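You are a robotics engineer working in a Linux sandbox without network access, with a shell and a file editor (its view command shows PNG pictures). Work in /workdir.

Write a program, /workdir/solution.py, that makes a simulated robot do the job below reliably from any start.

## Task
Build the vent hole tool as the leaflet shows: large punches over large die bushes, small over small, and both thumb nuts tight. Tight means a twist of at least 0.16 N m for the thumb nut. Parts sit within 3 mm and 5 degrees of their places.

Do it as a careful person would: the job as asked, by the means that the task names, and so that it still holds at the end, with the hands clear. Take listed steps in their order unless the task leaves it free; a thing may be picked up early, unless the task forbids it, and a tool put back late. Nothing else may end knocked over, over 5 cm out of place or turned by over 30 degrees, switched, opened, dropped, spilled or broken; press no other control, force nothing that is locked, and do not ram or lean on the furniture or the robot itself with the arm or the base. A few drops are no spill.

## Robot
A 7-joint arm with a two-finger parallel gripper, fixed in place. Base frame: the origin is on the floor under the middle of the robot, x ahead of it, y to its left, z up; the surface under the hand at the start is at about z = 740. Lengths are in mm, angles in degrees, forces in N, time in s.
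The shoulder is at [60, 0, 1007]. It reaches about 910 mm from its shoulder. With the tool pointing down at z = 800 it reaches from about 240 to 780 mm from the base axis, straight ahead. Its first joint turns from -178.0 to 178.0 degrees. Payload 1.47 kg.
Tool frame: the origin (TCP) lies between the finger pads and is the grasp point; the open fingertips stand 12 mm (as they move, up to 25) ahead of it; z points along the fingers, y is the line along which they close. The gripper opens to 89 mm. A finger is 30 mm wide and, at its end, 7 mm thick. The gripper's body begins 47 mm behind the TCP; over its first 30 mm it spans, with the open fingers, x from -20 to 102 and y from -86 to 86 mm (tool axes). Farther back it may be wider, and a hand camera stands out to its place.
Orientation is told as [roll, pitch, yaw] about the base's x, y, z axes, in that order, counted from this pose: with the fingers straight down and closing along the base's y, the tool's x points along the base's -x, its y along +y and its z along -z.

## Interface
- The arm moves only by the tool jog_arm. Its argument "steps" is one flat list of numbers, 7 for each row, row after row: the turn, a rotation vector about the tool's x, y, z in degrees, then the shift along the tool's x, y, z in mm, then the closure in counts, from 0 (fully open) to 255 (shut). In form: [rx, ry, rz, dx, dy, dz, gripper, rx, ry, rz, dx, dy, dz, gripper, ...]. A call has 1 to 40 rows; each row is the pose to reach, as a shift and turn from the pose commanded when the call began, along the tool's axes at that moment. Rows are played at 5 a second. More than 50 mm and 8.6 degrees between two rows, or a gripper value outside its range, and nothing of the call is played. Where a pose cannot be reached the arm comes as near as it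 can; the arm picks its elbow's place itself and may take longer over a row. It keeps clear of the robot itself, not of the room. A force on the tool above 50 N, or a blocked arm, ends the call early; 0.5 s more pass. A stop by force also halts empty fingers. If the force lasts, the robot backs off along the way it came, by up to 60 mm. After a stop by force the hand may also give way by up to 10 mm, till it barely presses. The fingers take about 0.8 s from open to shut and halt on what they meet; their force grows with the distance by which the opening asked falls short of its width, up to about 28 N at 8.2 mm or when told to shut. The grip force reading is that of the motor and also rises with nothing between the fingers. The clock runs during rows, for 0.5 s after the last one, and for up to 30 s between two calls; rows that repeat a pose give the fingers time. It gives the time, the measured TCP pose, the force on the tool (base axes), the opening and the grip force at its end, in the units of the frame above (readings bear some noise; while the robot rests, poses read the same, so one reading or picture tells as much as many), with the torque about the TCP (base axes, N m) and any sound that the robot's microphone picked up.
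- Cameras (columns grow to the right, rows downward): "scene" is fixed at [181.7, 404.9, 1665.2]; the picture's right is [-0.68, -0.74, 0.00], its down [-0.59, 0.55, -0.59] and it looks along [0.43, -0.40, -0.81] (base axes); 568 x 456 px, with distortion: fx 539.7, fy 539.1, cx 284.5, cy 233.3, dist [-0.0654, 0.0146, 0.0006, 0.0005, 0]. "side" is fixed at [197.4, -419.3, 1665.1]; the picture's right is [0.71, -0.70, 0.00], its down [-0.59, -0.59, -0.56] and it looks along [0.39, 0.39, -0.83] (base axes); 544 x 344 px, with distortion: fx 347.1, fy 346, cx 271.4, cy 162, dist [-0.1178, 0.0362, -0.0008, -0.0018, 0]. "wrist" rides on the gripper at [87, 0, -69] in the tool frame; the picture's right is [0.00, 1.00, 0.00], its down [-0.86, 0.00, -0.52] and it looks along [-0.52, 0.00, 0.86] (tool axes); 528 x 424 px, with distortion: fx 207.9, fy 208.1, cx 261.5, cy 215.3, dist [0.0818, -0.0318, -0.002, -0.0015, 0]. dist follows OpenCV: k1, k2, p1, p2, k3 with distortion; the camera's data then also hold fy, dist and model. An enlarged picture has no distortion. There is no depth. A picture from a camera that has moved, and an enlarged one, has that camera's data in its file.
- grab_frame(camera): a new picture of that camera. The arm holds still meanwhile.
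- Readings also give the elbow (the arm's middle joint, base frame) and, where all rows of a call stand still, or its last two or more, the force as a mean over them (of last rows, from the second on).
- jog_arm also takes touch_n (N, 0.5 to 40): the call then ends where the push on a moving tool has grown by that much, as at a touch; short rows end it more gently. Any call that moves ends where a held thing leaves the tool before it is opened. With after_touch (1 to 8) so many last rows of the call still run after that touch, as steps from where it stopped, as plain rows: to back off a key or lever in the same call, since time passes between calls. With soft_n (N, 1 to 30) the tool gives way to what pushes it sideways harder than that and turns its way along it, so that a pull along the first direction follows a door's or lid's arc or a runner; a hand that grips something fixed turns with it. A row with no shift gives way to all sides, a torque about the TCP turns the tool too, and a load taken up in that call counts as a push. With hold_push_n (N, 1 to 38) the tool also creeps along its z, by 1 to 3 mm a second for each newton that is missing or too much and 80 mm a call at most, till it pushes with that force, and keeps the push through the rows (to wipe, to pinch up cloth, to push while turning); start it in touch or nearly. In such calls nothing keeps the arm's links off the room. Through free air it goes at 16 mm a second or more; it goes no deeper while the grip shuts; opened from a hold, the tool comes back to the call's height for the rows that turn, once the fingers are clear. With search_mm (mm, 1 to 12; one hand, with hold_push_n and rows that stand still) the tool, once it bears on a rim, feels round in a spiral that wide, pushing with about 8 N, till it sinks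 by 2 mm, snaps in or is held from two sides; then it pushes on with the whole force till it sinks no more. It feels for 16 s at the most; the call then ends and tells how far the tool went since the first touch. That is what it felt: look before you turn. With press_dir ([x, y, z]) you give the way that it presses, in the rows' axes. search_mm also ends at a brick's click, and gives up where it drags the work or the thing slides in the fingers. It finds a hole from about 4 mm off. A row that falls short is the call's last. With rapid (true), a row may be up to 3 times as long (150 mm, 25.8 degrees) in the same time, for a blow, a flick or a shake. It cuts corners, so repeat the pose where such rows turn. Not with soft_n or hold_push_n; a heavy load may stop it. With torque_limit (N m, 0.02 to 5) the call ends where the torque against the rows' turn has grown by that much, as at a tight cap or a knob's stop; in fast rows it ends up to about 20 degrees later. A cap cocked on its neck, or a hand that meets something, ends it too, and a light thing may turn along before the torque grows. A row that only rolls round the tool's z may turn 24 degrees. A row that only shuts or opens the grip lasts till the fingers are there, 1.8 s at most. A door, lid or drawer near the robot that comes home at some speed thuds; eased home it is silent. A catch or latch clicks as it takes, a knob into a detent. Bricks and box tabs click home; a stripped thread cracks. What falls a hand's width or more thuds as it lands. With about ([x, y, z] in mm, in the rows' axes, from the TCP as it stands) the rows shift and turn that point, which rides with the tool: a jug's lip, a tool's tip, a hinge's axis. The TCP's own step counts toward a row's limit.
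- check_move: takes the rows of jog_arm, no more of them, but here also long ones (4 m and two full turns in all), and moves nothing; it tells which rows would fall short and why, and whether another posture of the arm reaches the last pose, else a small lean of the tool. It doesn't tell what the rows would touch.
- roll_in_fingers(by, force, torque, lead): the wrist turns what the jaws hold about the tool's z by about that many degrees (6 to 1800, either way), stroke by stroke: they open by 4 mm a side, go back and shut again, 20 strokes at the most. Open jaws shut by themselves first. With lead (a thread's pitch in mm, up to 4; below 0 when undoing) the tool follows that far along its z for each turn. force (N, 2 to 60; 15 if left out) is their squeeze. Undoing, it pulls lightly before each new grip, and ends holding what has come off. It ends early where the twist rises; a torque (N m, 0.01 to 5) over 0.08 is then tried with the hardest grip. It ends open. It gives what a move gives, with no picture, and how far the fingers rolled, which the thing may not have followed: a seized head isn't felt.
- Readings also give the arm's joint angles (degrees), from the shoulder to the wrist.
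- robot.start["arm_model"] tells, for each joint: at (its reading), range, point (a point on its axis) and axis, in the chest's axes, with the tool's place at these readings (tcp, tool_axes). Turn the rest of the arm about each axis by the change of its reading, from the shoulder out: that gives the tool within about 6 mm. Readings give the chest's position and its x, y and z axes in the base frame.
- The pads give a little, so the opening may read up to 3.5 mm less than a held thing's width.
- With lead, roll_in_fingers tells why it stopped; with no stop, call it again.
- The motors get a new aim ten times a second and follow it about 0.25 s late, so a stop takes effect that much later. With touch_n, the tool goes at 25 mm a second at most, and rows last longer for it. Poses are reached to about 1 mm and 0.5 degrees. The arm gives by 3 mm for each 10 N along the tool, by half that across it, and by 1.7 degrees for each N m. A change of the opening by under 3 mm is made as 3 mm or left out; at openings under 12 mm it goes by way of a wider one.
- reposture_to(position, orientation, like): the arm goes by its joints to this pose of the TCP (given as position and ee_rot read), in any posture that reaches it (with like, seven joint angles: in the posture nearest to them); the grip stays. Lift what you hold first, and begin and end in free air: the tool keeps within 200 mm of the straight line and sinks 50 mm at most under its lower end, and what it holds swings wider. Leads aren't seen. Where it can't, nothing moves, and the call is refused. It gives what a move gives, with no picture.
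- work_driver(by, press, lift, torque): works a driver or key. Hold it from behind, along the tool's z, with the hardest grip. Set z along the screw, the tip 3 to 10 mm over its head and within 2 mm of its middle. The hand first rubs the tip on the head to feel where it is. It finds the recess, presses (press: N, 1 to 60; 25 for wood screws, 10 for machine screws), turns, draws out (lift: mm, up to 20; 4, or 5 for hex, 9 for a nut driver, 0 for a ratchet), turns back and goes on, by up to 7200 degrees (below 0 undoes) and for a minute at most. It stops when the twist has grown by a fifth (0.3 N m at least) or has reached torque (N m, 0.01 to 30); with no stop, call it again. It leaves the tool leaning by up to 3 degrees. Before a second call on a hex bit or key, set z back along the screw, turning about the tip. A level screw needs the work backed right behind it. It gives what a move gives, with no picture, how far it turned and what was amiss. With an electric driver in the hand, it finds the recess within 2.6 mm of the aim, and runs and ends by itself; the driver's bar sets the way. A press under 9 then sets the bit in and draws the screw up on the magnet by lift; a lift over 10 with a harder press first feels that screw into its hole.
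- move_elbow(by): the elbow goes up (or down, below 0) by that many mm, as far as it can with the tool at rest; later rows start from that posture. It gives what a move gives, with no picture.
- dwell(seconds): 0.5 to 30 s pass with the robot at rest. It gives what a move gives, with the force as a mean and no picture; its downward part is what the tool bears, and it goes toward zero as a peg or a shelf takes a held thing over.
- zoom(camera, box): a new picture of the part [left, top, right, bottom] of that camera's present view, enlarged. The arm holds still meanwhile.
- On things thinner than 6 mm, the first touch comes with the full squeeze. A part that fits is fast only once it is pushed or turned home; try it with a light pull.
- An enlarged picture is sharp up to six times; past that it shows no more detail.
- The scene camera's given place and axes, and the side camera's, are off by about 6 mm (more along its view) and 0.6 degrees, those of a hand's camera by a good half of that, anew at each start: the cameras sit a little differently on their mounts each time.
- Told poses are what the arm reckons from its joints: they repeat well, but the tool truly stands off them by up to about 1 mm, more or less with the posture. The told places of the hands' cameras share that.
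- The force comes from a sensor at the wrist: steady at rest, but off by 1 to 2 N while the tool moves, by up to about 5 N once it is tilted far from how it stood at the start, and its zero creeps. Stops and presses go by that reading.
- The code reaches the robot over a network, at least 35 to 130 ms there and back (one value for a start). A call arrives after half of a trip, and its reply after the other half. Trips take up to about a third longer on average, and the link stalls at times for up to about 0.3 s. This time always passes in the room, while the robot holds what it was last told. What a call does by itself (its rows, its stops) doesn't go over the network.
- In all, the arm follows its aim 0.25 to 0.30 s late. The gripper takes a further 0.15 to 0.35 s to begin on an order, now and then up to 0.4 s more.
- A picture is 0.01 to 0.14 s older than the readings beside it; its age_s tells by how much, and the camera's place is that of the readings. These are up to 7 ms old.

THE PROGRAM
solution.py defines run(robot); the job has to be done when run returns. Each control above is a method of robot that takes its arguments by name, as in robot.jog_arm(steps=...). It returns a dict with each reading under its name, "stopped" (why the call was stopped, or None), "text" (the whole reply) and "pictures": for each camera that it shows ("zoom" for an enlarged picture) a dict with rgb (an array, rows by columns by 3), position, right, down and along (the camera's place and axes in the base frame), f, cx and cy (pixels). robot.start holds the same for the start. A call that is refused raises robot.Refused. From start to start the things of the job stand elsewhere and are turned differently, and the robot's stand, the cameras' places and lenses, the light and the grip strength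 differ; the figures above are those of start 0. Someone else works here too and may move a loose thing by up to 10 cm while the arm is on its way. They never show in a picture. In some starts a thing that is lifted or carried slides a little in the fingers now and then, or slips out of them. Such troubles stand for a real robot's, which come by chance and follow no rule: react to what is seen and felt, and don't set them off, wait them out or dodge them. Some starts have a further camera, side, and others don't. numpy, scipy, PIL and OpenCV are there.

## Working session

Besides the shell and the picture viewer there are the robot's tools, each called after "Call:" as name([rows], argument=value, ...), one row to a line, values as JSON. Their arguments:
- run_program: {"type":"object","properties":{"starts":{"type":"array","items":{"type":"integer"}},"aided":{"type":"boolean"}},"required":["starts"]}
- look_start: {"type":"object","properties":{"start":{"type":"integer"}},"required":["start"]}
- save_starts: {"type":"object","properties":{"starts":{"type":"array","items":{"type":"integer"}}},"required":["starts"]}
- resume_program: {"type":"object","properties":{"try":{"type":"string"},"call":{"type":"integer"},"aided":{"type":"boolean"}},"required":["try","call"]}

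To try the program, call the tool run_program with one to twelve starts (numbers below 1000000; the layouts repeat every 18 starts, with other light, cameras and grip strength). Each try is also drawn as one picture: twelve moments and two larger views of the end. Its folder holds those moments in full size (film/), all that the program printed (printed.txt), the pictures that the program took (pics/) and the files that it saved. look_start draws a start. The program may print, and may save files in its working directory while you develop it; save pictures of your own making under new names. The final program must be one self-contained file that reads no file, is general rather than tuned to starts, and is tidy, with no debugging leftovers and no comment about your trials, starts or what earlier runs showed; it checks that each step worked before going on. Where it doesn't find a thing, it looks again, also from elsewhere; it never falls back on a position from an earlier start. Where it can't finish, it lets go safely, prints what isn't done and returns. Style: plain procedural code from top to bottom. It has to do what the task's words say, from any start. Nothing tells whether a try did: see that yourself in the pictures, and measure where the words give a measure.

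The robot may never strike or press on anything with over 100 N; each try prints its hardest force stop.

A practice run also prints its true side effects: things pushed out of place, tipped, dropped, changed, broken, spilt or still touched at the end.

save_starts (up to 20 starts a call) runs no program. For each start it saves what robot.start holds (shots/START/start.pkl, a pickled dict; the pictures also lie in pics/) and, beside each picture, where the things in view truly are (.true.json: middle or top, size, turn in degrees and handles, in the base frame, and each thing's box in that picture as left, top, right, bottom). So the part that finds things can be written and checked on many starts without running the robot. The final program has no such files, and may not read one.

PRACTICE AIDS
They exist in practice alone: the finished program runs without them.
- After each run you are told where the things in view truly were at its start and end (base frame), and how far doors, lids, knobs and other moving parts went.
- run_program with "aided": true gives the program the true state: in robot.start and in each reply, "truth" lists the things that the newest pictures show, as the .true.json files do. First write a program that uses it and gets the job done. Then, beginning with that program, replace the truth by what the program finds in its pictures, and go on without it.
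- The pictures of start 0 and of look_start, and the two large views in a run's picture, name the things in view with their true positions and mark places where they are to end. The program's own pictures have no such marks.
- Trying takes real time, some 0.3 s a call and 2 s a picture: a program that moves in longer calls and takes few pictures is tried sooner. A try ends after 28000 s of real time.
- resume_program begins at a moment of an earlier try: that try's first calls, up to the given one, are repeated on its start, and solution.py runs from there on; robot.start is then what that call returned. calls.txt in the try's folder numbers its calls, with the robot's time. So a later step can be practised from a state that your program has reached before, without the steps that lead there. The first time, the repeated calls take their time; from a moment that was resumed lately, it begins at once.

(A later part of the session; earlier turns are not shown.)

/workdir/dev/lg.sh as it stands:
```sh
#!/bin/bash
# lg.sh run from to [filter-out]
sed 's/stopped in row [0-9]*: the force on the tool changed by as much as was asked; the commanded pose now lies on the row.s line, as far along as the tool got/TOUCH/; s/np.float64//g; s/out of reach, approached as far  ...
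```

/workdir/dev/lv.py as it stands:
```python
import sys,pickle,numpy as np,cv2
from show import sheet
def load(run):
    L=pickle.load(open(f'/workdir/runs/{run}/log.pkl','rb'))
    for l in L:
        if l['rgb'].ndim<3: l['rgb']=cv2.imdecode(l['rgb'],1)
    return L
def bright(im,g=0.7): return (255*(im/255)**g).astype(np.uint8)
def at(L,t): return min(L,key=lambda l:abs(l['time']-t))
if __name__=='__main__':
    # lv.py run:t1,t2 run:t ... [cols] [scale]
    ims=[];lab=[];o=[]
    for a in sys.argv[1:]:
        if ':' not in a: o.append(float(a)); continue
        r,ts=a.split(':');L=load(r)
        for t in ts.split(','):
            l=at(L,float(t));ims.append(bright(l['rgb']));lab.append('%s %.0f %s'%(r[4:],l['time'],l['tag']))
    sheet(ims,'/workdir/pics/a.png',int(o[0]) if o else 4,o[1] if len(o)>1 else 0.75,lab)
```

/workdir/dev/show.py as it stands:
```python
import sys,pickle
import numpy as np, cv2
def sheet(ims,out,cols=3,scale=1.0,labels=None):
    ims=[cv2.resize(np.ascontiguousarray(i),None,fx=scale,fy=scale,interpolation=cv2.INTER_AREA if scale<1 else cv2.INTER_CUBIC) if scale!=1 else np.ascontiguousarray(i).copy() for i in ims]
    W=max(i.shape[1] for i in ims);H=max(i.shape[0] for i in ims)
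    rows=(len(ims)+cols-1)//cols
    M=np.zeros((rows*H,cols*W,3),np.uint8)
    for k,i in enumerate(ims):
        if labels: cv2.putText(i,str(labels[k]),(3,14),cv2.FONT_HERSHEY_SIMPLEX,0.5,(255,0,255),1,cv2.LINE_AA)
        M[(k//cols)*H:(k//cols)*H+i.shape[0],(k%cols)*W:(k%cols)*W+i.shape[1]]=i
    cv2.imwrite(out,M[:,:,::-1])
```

```bash
cd /workdir; W=150 dev/lg.sh 015_start19 330 1100 "in hand\|stock\|oblong\|leaflet\|lined\|hover room\|taken\|seek\|down [2-8]\|punch 6\|large die bush 4" | head -64
```

```text
 333.4 STEP 0 small die bush try 8 call 211
 337.9  upright [-17.2, -11.8, -0.3, 120.5, -0.3, 50.3, -0.1]
 339.9  look small die bush 425.5,-101.9,740.0 y0.0 s0.89 -> ['small die bush 425.5,-101.8,740.0 y0.0 s0.88', 'small punch 427.5,-102.7,740.0 y0.0 s0.
 357.9 INJECT small die bush hover [559.7 -99.4 813.1]
 357.9  FALL [559.7 -99.4 813.1]
 357.9 STEP 0 small die bush try 9 call 225
 405.4  look small die bush 723.8,-57.2,740.0 y0.0 s0.54 -> ['small die bush 723.3,-56.1,740.0 y0.0 s0.79', 'small punch 725.2,-55.9,740.0 y0.0 s0.68'
 407.6  look small die bush 560.0,-100.5,762.0 y132.0 LYING s0.45 -> ['small die bush 561.0,-101.5,762.0 y140.0 LYING s0.43']
 411.6  look small die bush 565.2,-135.4,849.2 y0.0 s0.21 -> ['small die bush 563.8,-134.6,849.2 y0.0 s0.45']
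 419.9 STEP 0 small die bush try 10 call 267
 422.1  look small die bush 723.3,-56.1,740.0 y0.0 s0.79 -> ['small die bush 723.3,-56.6,740.0 y0.0 s0.78', 'small punch 725.2,-56.2,740.0 y0.0 s0.67'
 435.7  held [0.41] s0.80 [ 0.34 -1.22] s0.91 gap 15.2 force 27.9
 435.7  SLID [ 0.34 -1.22]
 436.7  held [0.] s0.92 [0.   0.03] s0.92 gap 15.2 force 28.3
 439.3   down 0 [ 0.18 -0.01 26.84] [-0.1, -0.4, -0.1]
 441.0   down 1 [ 0.84 -0.15 26.94] [0.0, -0.3, 0.1]
 469.4   down 9 [ 6.34 -2.79 27.25] [-0.1, -0.4, 1.3]
 473.0  held [0.35] s0.68 [ 0.61 -2.14] s0.92 gap 15.2 force 28.2
 473.0  SLID [ 0.61 -2.14]
 480.5  held [0.1] s0.84 [0.09 0.16] s0.84 gap 15.2 force 28.0
 483.3   down 0 [ 1.14 -0.5  25.28] [0.0, -0.5, 0.7]
 484.9   down 1 [ 1.06 -0.43 25.09] [-0.1, -0.3, 0.8]
 513.9   down 9 [ 2.01 -2.54 25.18] [-0.1, 0.1, 0.7]
 518.8  held [0.15] s0.84 [0.13 0.29] s0.85 gap 15.2 force 27.6
 522.3  set down small die bush 434.9,-107.5,740.0 y164.0 s0.00 [ 0.04  0.08 -0.32] tilt 3
 525.8 STEP 0 small die bush try 11 call 350
 528.2  look small die bush 434.9,-107.5,740.0 y164.0 s1.00 -> ['small die bush 434.9,-107.5,740.0 y164.0 s0.88', 'small punch 437.3,-107.8,740.0 y164
 542.2  held [0.15] s0.87 [ 0.15 -0.08] s0.87 gap 15.2 force 28.3
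 544.9   down 0 [ 0.41 -0.83 26.6 ] [-0.1, -0.1, 1.0]
 546.5   down 1 [ 0.21 -0.8  26.6 ] [-0.2, 0.1, 0.5]
 575.4   down 9 [ 2.92  1.17 26.8 ] [-0.1, -0.1, 0.9]
 579.1  held [0.91] s0.85 [ 0.86 -0.84] s0.91 gap 15.2 force 27.9
 581.9   down 0 [ 0.98  0.03 25.9 ] [-0.1, 0.0, 0.2]
 583.6   down 1 [ 0.88 -0.26 25.9 ] [0.0, -0.2, 0.4]
 612.3   down 9 [10.4  -1.32 25.82] [-0.5, -0.3, 1.3]
 620.1  held [0.96] s0.82 [ 0.93 -0.94] s0.86 gap 15.2 force 28.0
 623.8  set down small die bush 434.9,-107.5,740.0 y164.0 s0.00 [-0.08  0.12 -0.9 ] tilt 0
 627.4 STEP 0 small die bush try 12 call 430
 629.9  look small die bush 434.9,-107.5,740.0 y164.0 s1.00 -> ['small die bush 434.6,-107.9,740.0 y164.0 s0.86', 'small punch 437.1,-108.1,740.0 y164
 644.1  held [-2.5] s0.90 [-2.49 -0.28] s0.90 gap 15.2 force 27.9
 644.1  SLID [-2.5]
 645.1  held [0.] s0.90 [ 0.   -0.21] s0.90 gap 15.2 force 27.6
 647.9   down 0 [ 0.84 -0.18 26.8 ] [-0.1, 0.1, 0.7]
 649.6   down 1 [ 0.64 -0.13 26.7 ] [-0.3, -0.3, 0.5]
 678.3   down 9 [ 1.81  1.15 26.8 ] [-0.1, -0.1, 0.0]
 681.9  held [0.95] s0.72 [ 0.79 -1.66] s0.87 gap 15.2 force 27.9
 681.9  SLID [ 0.79 -1.66]
 682.9  held [-0.] s0.87 [-0.   -0.01] s0.87 gap 15.2 force 27.5
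 685.5   down 0 [ 0.66  0.21 26.59] [0.0, 0.0, 0.6]
 687.1   down 1 [ 0.16 -0.26 26.49] [0.1, -0.1, 0.2]
 715.9   down 9 [ 6.6   3.06 26.1 ] [-0.4, 0.5, 1.5]
 723.7  held [0.03] s0.89 [0.02 0.13] s0.90 gap 15.2 force 27.5
 727.2  set down small die bush 434.9,-107.5,740.0 y164.0 s0.00 [ 0.15 -0.12 -0.21] tilt 2
 730.8 STEP 0 small die bush try 13 call 514
 733.3  look small die bush 434.9,-107.5,740.0 y164.0 s1.00 -> ['small die bush 435.3,-108.0,740.0 y164.0 s0.87', 'small punch 437.7,-108.2,740.0 y164
 747.4  held [0.06] s0.88 [ 0.07 -0.28] s0.88 gap 15.2 force 27.9
 750.1   down 0 [ 0.34 -0.33 26.8 ] [0.1, -0.2, 0.1]
 751.8   down 1 [ 1.12  0.27 27.  ] [0.2, 0.0, 0.0]
 780.6   down 9 [ 3.25  1.4  27.1 ] [-0.1, -0.2, 0.9]
 784.3  held [0.73] s0.71 [ 0.94 -1.75] s0.91 gap 15.2 force 27.8
 784.3  SLID [ 0.94 -1.75]
 785.3  held [-0.] s0.90 [-0.01  0.06] s0.89 gap 15.2 force 28.0
 788.0   down 0 [ 0.32  0.05 26.64] [-0.3, -0.1, 0.5]
 789.7   down 1 [ 1.42 -0.05 26.94] [-0.4, 0.0, 0.4]
```

```bash
cd /workdir; F="in hand\|stock\|oblong\|leaflet\|lined\|hover room\|taken\|down [2-8]"; W=150 dev/lg.sh 015_start21 307 560 "$F" | head -24; echo; grep -n "INJECT\|left the tool" runs/015_start9/dbg.txt | cut -c1-120; W=150 dev/lg.sh 015_start9 0 2000 "$F" | grep -A22 "INJECT large spring\|INJECT.*punch" | head -70
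```

```text
 307.1 INJECT small die bush 16/26 [560.1 -50.4 864.9]
 307.1  FALL [560.1 -50.4 864.9]
 307.1 STEP 0 small die bush try 10 call 206
 347.6 seek small die bush [' 562.3,-16.9,752.7 y0.0 s0.24', ' 386.0,-484.0,740.0 y72.0 LYING s0.40', ' 726.5,212.0,740.0 y60.0 LYING s0.29', ' 315.5,
 355.4  look small die bush 562.3,-16.9,752.7 y0.0 s0.24 -> ['small die bush 561.5,-14.1,752.7 y0.0 s0.17']
 358.9  look small die bush 386.0,-484.0,740.0 y72.0 LYING s0.40 -> ['small die bush 382.0,-487.0,740.0 y80.0 LYING s0.31']
 364.1  look small die bush 726.5,212.0,740.0 y60.0 LYING s0.29 -> ['small die bush 727.5,212.0,740.0 y56.0 LYING s0.31']
 367.7  look small die bush 315.5,195.5,740.0 y48.0 LYING s0.30 -> ['small die bush 311.0,188.0,740.0 y64.0 LYING s0.36']
 371.2  look small die bush 624.2,-36.7,757.7 y0.0 s0.18 -> ['small die bush 625.5,-39.7,757.7 y0.0 s0.04']
 375.1  look small die bush 699.5,-625.0,740.0 y0.0 LYING s0.35 -> ['small die bush 699.5,-625.0,740.0 y0.0 LYING s0.00']
 375.1 STEP 0 small die bush try 11 call 250
 380.7  upright [-43.1, -11.7, -1.1, 120.4, -0.3, 50.4, 0.0]
 385.2  look small die bush 826.9,285.7,740.0 y0.0 s0.68 -> ['small die bush 827.4,285.6,740.0 y0.0 s0.77', 'small punch 829.5,285.6,740.0 y0.0 s0.69'
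 397.8  held [-0.21] s0.75 [-0.25  0.11] s0.75 gap 15.9 force 27.8
 401.8  set down small die bush 671.9,247.2,740.0 y202.0 s0.00 [0.58 0.57 0.1 ] tilt 24
 405.6 STEP 0 small die bush try 12 call 269
 408.2  look small die bush 671.9,247.2,740.0 y202.0 s1.00 -> ['small die bush 671.9,245.7,740.0 y202.0 s0.73', 'small punch 674.1,245.9,740.0 y202.0 
 422.3  held [0.01] s0.87 [ 0.01 -0.13] s0.87 gap 15.9 force 28.1
 427.0   down 0 [ 0.23  0.32 -0.1 ] [0.2, 0.0, 1.0]
 430.8  seated None [ 0.43 -0.21  0.  ] s0.77
 430.8 STEP 1 large die bush try 1 call 288
 435.1  look large die bush 691.9,111.9,740.0 y0.0 s0.79 -> ['large die bush 692.2,111.4,740.0 y0.0 s0.75', 'large punch 694.3,111.6,740.0 y0.0 s0.72'
 447.8  held [-0.01] s0.86 [-0.   -0.06] s0.86 gap 21.9 force 27.8
 452.9   down 0 [ 0.33 -0.18  0.1 ] [0.2, -0.3, 0.9]

50: 179.7 INJECT brass spacer 0/12 [503.5 216.2 861.9]
71: 248.8 INJECT brass spacer hover [560.3 283.8 892.2]
171: 578.4 INJECT large punch 10/16 [560.7 249.5 876.7]
191: 674.7 INJECT large punch hover [560.1 249.6 876.2]
 578.4 INJECT large punch 10/16 [560.7 249.5 876.7]
 578.4  FALL [560.7 249.5 876.7]
 578.4 STEP 14 large punch try 2 call 409
 618.7  seated -45.0 [ 0.19 -0.34  0.  ] s0.86
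 618.7 seek large punch [' 623.0,144.5,740.0 y288.0 LYING s0.58', ' 545.2,242.7,788.0 y288.0 LYING s0.31', ' 531.2,279.7,762.0 y96.0 LYING s0.30', ' 5
 631.0  look large punch 623.0,144.5,740.0 y288.0 LYING s0.58 -> ['large punch 624.0,144.5,740.0 y284.0 LYING s0.73', 'large punch 626.0,129.0,740.0 y
 631.0 STEP 14 large punch try 3 call 445
 632.6  look large punch 624.0,144.5,740.0 y284.0 LYING s0.73 -> ['large punch 624.0,144.5,740.0 y284.0 LYING s0.73', 'large punch 626.0,129.0,740.0 y
 638.8  blind room 6.0 cost 0.0 turn 92 tilt 55 slide -16 z 1.7 False
 648.9  held [-0.43] s0.36 [-0.44 -2.91] s0.45 gap 17.6 force 26.8
 652.6  set down large punch 641.8,61.1,740.0 y216.0 s0.00 [-0.43  0.16  0.13] tilt -29
 656.2 STEP 14 large punch try 4 call 460
 659.7  look large punch 641.8,61.1,740.0 y216.0 s1.00 -> ['large punch 642.1,60.3,740.0 y216.0 s0.97', 'small punch 643.3,62.0,740.0 y216.0 s0.41']
 674.7 INJECT large punch hover [560.1 249.6 876.2]
 674.7  FALL [560.1 249.6 876.2]
 674.7 STEP 14 large punch try 5 call 473
 713.5  seated -45.0 [ 5.99 -1.13  0.  ] s0.17
 717.1  seated 45.0 [2.74 5.92 0.  ] s0.23
 717.1 seek large spring sleeve [' 566.2,250.7,788.0 y0.0 LYING s0.35', ' 562.3,251.0,776.1 y0.0 s0.27', ' 561.8,252.0,774.2 y0.0 s0.27', ' 219.5,513.
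 727.7  look large spring sleeve 566.2,250.7,788.0 y0.0 LYING s0.35 -> ['large spring sleeve 579.7,251.2,788.0 y88.0 LYING s0.36', 'large spring sleev
 729.4  look large spring sleeve 562.3,251.0,776.1 y0.0 s0.27 -> ['large spring sleeve 561.1,250.1,776.1 y0.0 s0.36']
 732.6  look large spring sleeve 219.5,513.5,740.0 y0.0 LYING s0.42 -> ['large spring sleeve 211.5,516.0,740.0 y0.0 LYING s0.43']
 736.0  look large spring sleeve 560.4,183.8,759.3 y0.0 s0.27 -> ['large spring sleeve 560.2,182.8,759.3 y0.0 s0.42']
 737.5  look large spring sleeve 561.8,252.0,774.2 y0.0 s0.27 -> ['large spring sleeve 560.6,250.5,774.2 y0.0 s0.36']
 738.5  look large spring sleeve 578.2,250.8,783.4 y0.0 s0.25 -> ['large spring sleeve 576.9,250.8,783.4 y0.0 s0.30']
 738.5 seek large punch [' 714.5,264.5,740.0 y180.0 LYING s0.62', ' 562.2,239.7,788.0 y180.0 LYING s0.34', ' 574.2,252.7,762.0 y0.0 LYING s0.31', ' 53
 750.5  look large punch 714.5,264.5,740.0 y180.0 LYING s0.62 -> ['large punch 712.5,264.0,740.0 y176.0 LYING s0.69', 'large punch 697.0,265.5,740.0 y
 750.5 STEP 10 large spring sleeve try 2 call 523
 783.5 seek large spring sleeve [' 566.2,250.7,788.0 y0.0 LYING s0.36', ' 216.5,543.5,740.0 y0.0 LYING s0.35', ' 216.5,515.0,740.0 y0.0 LYING s0.36', 
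 792.3  look large spring sleeve 566.2,250.7,788.0 y0.0 LYING s0.36 -> ['large spring sleeve 566.2,250.7,788.0 y0.0 LYING s0.36']
 795.8  look large spring sleeve 216.5,543.5,740.0 y0.0 LYING s0.35 -> ['large spring sleeve 216.5,543.5,740.0 y0.0 LYING s0.00']
 797.0  look large spring sleeve 216.5,515.0,740.0 y0.0 LYING s0.36 -> ['large spring sleeve 211.5,516.0,740.0 y0.0 LYING s0.42']
 800.5  look large spring sleeve 561.6,251.7,774.9 y0.0 s0.27 -> ['large spring sleeve 560.8,250.4,774.9 y0.0 s0.37']
 801.4  look large spring sleeve 578.2,250.7,783.9 y0.0 s0.25 -> ['large spring sleeve 576.5,250.6,783.9 y0.0 s0.29']
 802.5  look large spring sleeve 561.2,251.5,775.1 y0.0 s0.27 -> ['large spring sleeve 560.8,250.7,775.1 y0.0 s0.36']
 802.5 seek large punch [' 714.5,264.5,740.0 y180.0 LYING s0.62', ' 562.2,239.7,788.0 y180.0 LYING s0.34', ' 574.2,252.7,762.0 y0.0 LYING s0.31', ' 53
```

```bash
cd /workdir; F="in hand\|stock\|oblong\|leaflet\|lined\|hover room\|taken\|down [2-8]\|seek"; W=140 dev/lg.sh 015_start21 452 600 "$F" | head -16; cd dev; python3 lv.py 015_start9:713.5,717,727.7 015_start21:213.6,314,316 015_start19:407.6,270 4 0.75
```

```text
 452.9   down 0 [ 0.33 -0.18  0.1 ] [0.2, -0.3, 0.9]
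 456.7  seated None [ 0.37 -0.37  0.  ] s0.76
 456.7 STEP 2 small die bush try 1 call 307
 508.5  look small die bush 559.8,-48.2,756.7 y0.0 s0.45 -> ['small die bush 560.6,-50.0,756.7 y0.0 s0.83']
 508.5 STEP 2 small die bush try 2 call 341
 509.6  look small die bush 560.6,-50.0,756.7 y0.0 s0.83 -> ['small die bush 560.5,-49.9,756.7 y0.0 s0.83']
 519.1 STEP 2 small die bush try 3 call 346
 568.2  look small die bush 560.0,-48.0,757.2 y0.0 s0.45 -> ['small die bush 560.4,-50.0,757.2 y0.0 s0.82']
 568.2 STEP 2 small die bush try 4 call 379
 569.3  look small die bush 560.4,-50.0,757.2 y0.0 s0.82 -> ['small die bush 560.6,-49.7,757.2 y0.0 s0.84']
 579.5 STEP 2 small die bush try 5 call 384
```

View /workdir/pics/a.png

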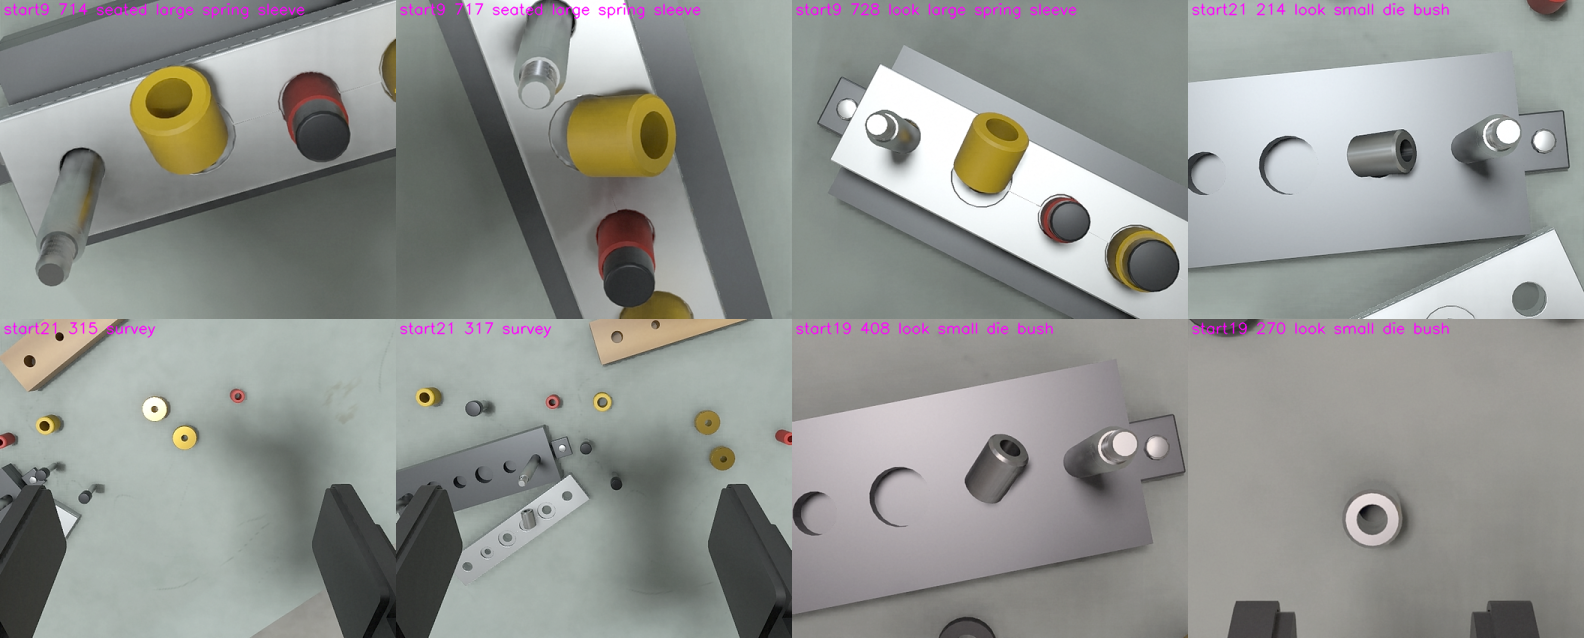

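```bash
cd /workdir; rm -rf src_015; cp -r src src_015; grep -n 'lying\|inverted' src/*.py | cut -c1-190
```

```text
src/35_models.py:113:    """Origin (middle of the foot) and axes of a thing. A lying round part points its top along its yaw."""
src/35_models.py:115:    if thing["inverted"]:
src/35_models.py:117:    if not thing["lying"]:
src/35_models.py:133:        return 2 * ROUND[thing["kind"]]["r"] if thing["lying"] else ROUND[thing["kind"]]["h"]
src/35_models.py:145:def new_thing(kind, x, y, yaw=0.0, lying=False, z=TABLE):
src/35_models.py:146:    return {"kind": kind, "x": float(x), "y": float(y), "z": z, "yaw": float(yaw), "lying": lying,
src/35_models.py:147:            "inverted": False, "support": 0.0, "kinds": {kind: 1.0}}
src/40_find.py:39:    elif thing["lying"]:
src/40_find.py:155:def lying_pattern(kind, yaw, cell):
src/40_find.py:156:    """A lying part from above: its edges, with lines along its shaded side, and a filter for the area it covers."""
src/40_find.py:172:def find_lying(views, kind, z, region, others, count):
src/40_find.py:184:        points, tangents, area = lying_pattern(kind, yaw, cell)
src/50_world.py:52:    return take_view(robot, target, 2.0 if thing["kind"] not in ROUND else 4.5 if thing["lying"] else 6.0)
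src/50_world.py:58:    kind, view = thing["kind"], view_from_above(robot, thing, 31.0 if thing["lying"] else 25.0)
src/50_world.py:59:    if thing["lying"]:
src/50_world.py:60:        rivals = find_lying([view], kind, thing["z"], region_about(spot(thing), 40.0, 0.5), world["fixed"] + world["built"], 3)
src/50_world.py:66:        rivals = [refine([view], dict(thing, kind=other, inverted=False), (8.0, 1.5, 0.8, 0.5)) for other in alike]
src/50_world.py:68:    if best["kind"] == "thumb nut" and not best["lying"]:
src/50_world.py:70:        best["inverted"] = support([view], lambda eye: collar, *pose_of(best)) > 0.25
src/50_world.py:71:        dbg(" collar %.2f" % support([view], lambda eye: collar, *pose_of(dict(best, inverted=False))))  #DBG
src/50_world.py:97:    places += find_lying(views, kind, TABLE, whole_table(1.5), all_things(), 12)
src/50_world.py:101:            places += find_lying(views_of_work, kind, z, region_about(spot(base), 135.0, 1.0), all_things(), 3)
src/50_world.py:113:                 and not thing["lying"] and np.linalg.norm(spot(seat) - spot(thing)) < 2.2]
src/50_world.py:173:def brief(t): return "%s %.1f,%.1f,%.1f y%.1f%s s%.2f" % (t["kind"], t["x"], t["y"], t["z"], t["yaw"], " LYING" * t["lying"] + " INV" * int(t["inverted"]), t["support"]) 
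src/70_pick.py:43:def lying_grasps(thing):
src/70_pick.py:59:def inverted_grasps(thing):
src/70_pick.py:71:    return lying_grasps(thing) if thing["lying"] else inverted_grasps(thing) if thing["inverted"] else standing_grasps(thing)
src/70_pick.py:76:    end_on = thing["lying"] and abs(heading(thing["yaw"]) @ heading(yaw)) < 0.5
src/70_pick.py:186:    if thing["lying"] and not neck_of(kind):
src/70_pick.py:191:    plain = in_sight(thing, pose) and not thing["lying"] and not thing["inverted"]
src/70_pick.py:215:    if not thing["lying"] and not thing["inverted"]:
src/70_pick.py:276:            thing, tilt = dict(thing, lying=False, inverted=True), wrap(standing_tilt() + 180.0)
src/70_pick.py:303:                if wanted < 8.0 or grasp and (abs(grasp[0][2] - 10.0) > 40.0 if thing["lying"] or thing["inverted"] else grasp[1]):
src/80_build.py:117:    return (thing["kind"] == seat["kind"] == "thumb nut" and not thing["inverted"] and not thing["lying"]
src/80_build.py:151:    return sorted(likely, key=lambda thing: (thing["kind"] != kind, 0.2 * thing["lying"] - thing["support"]))
```

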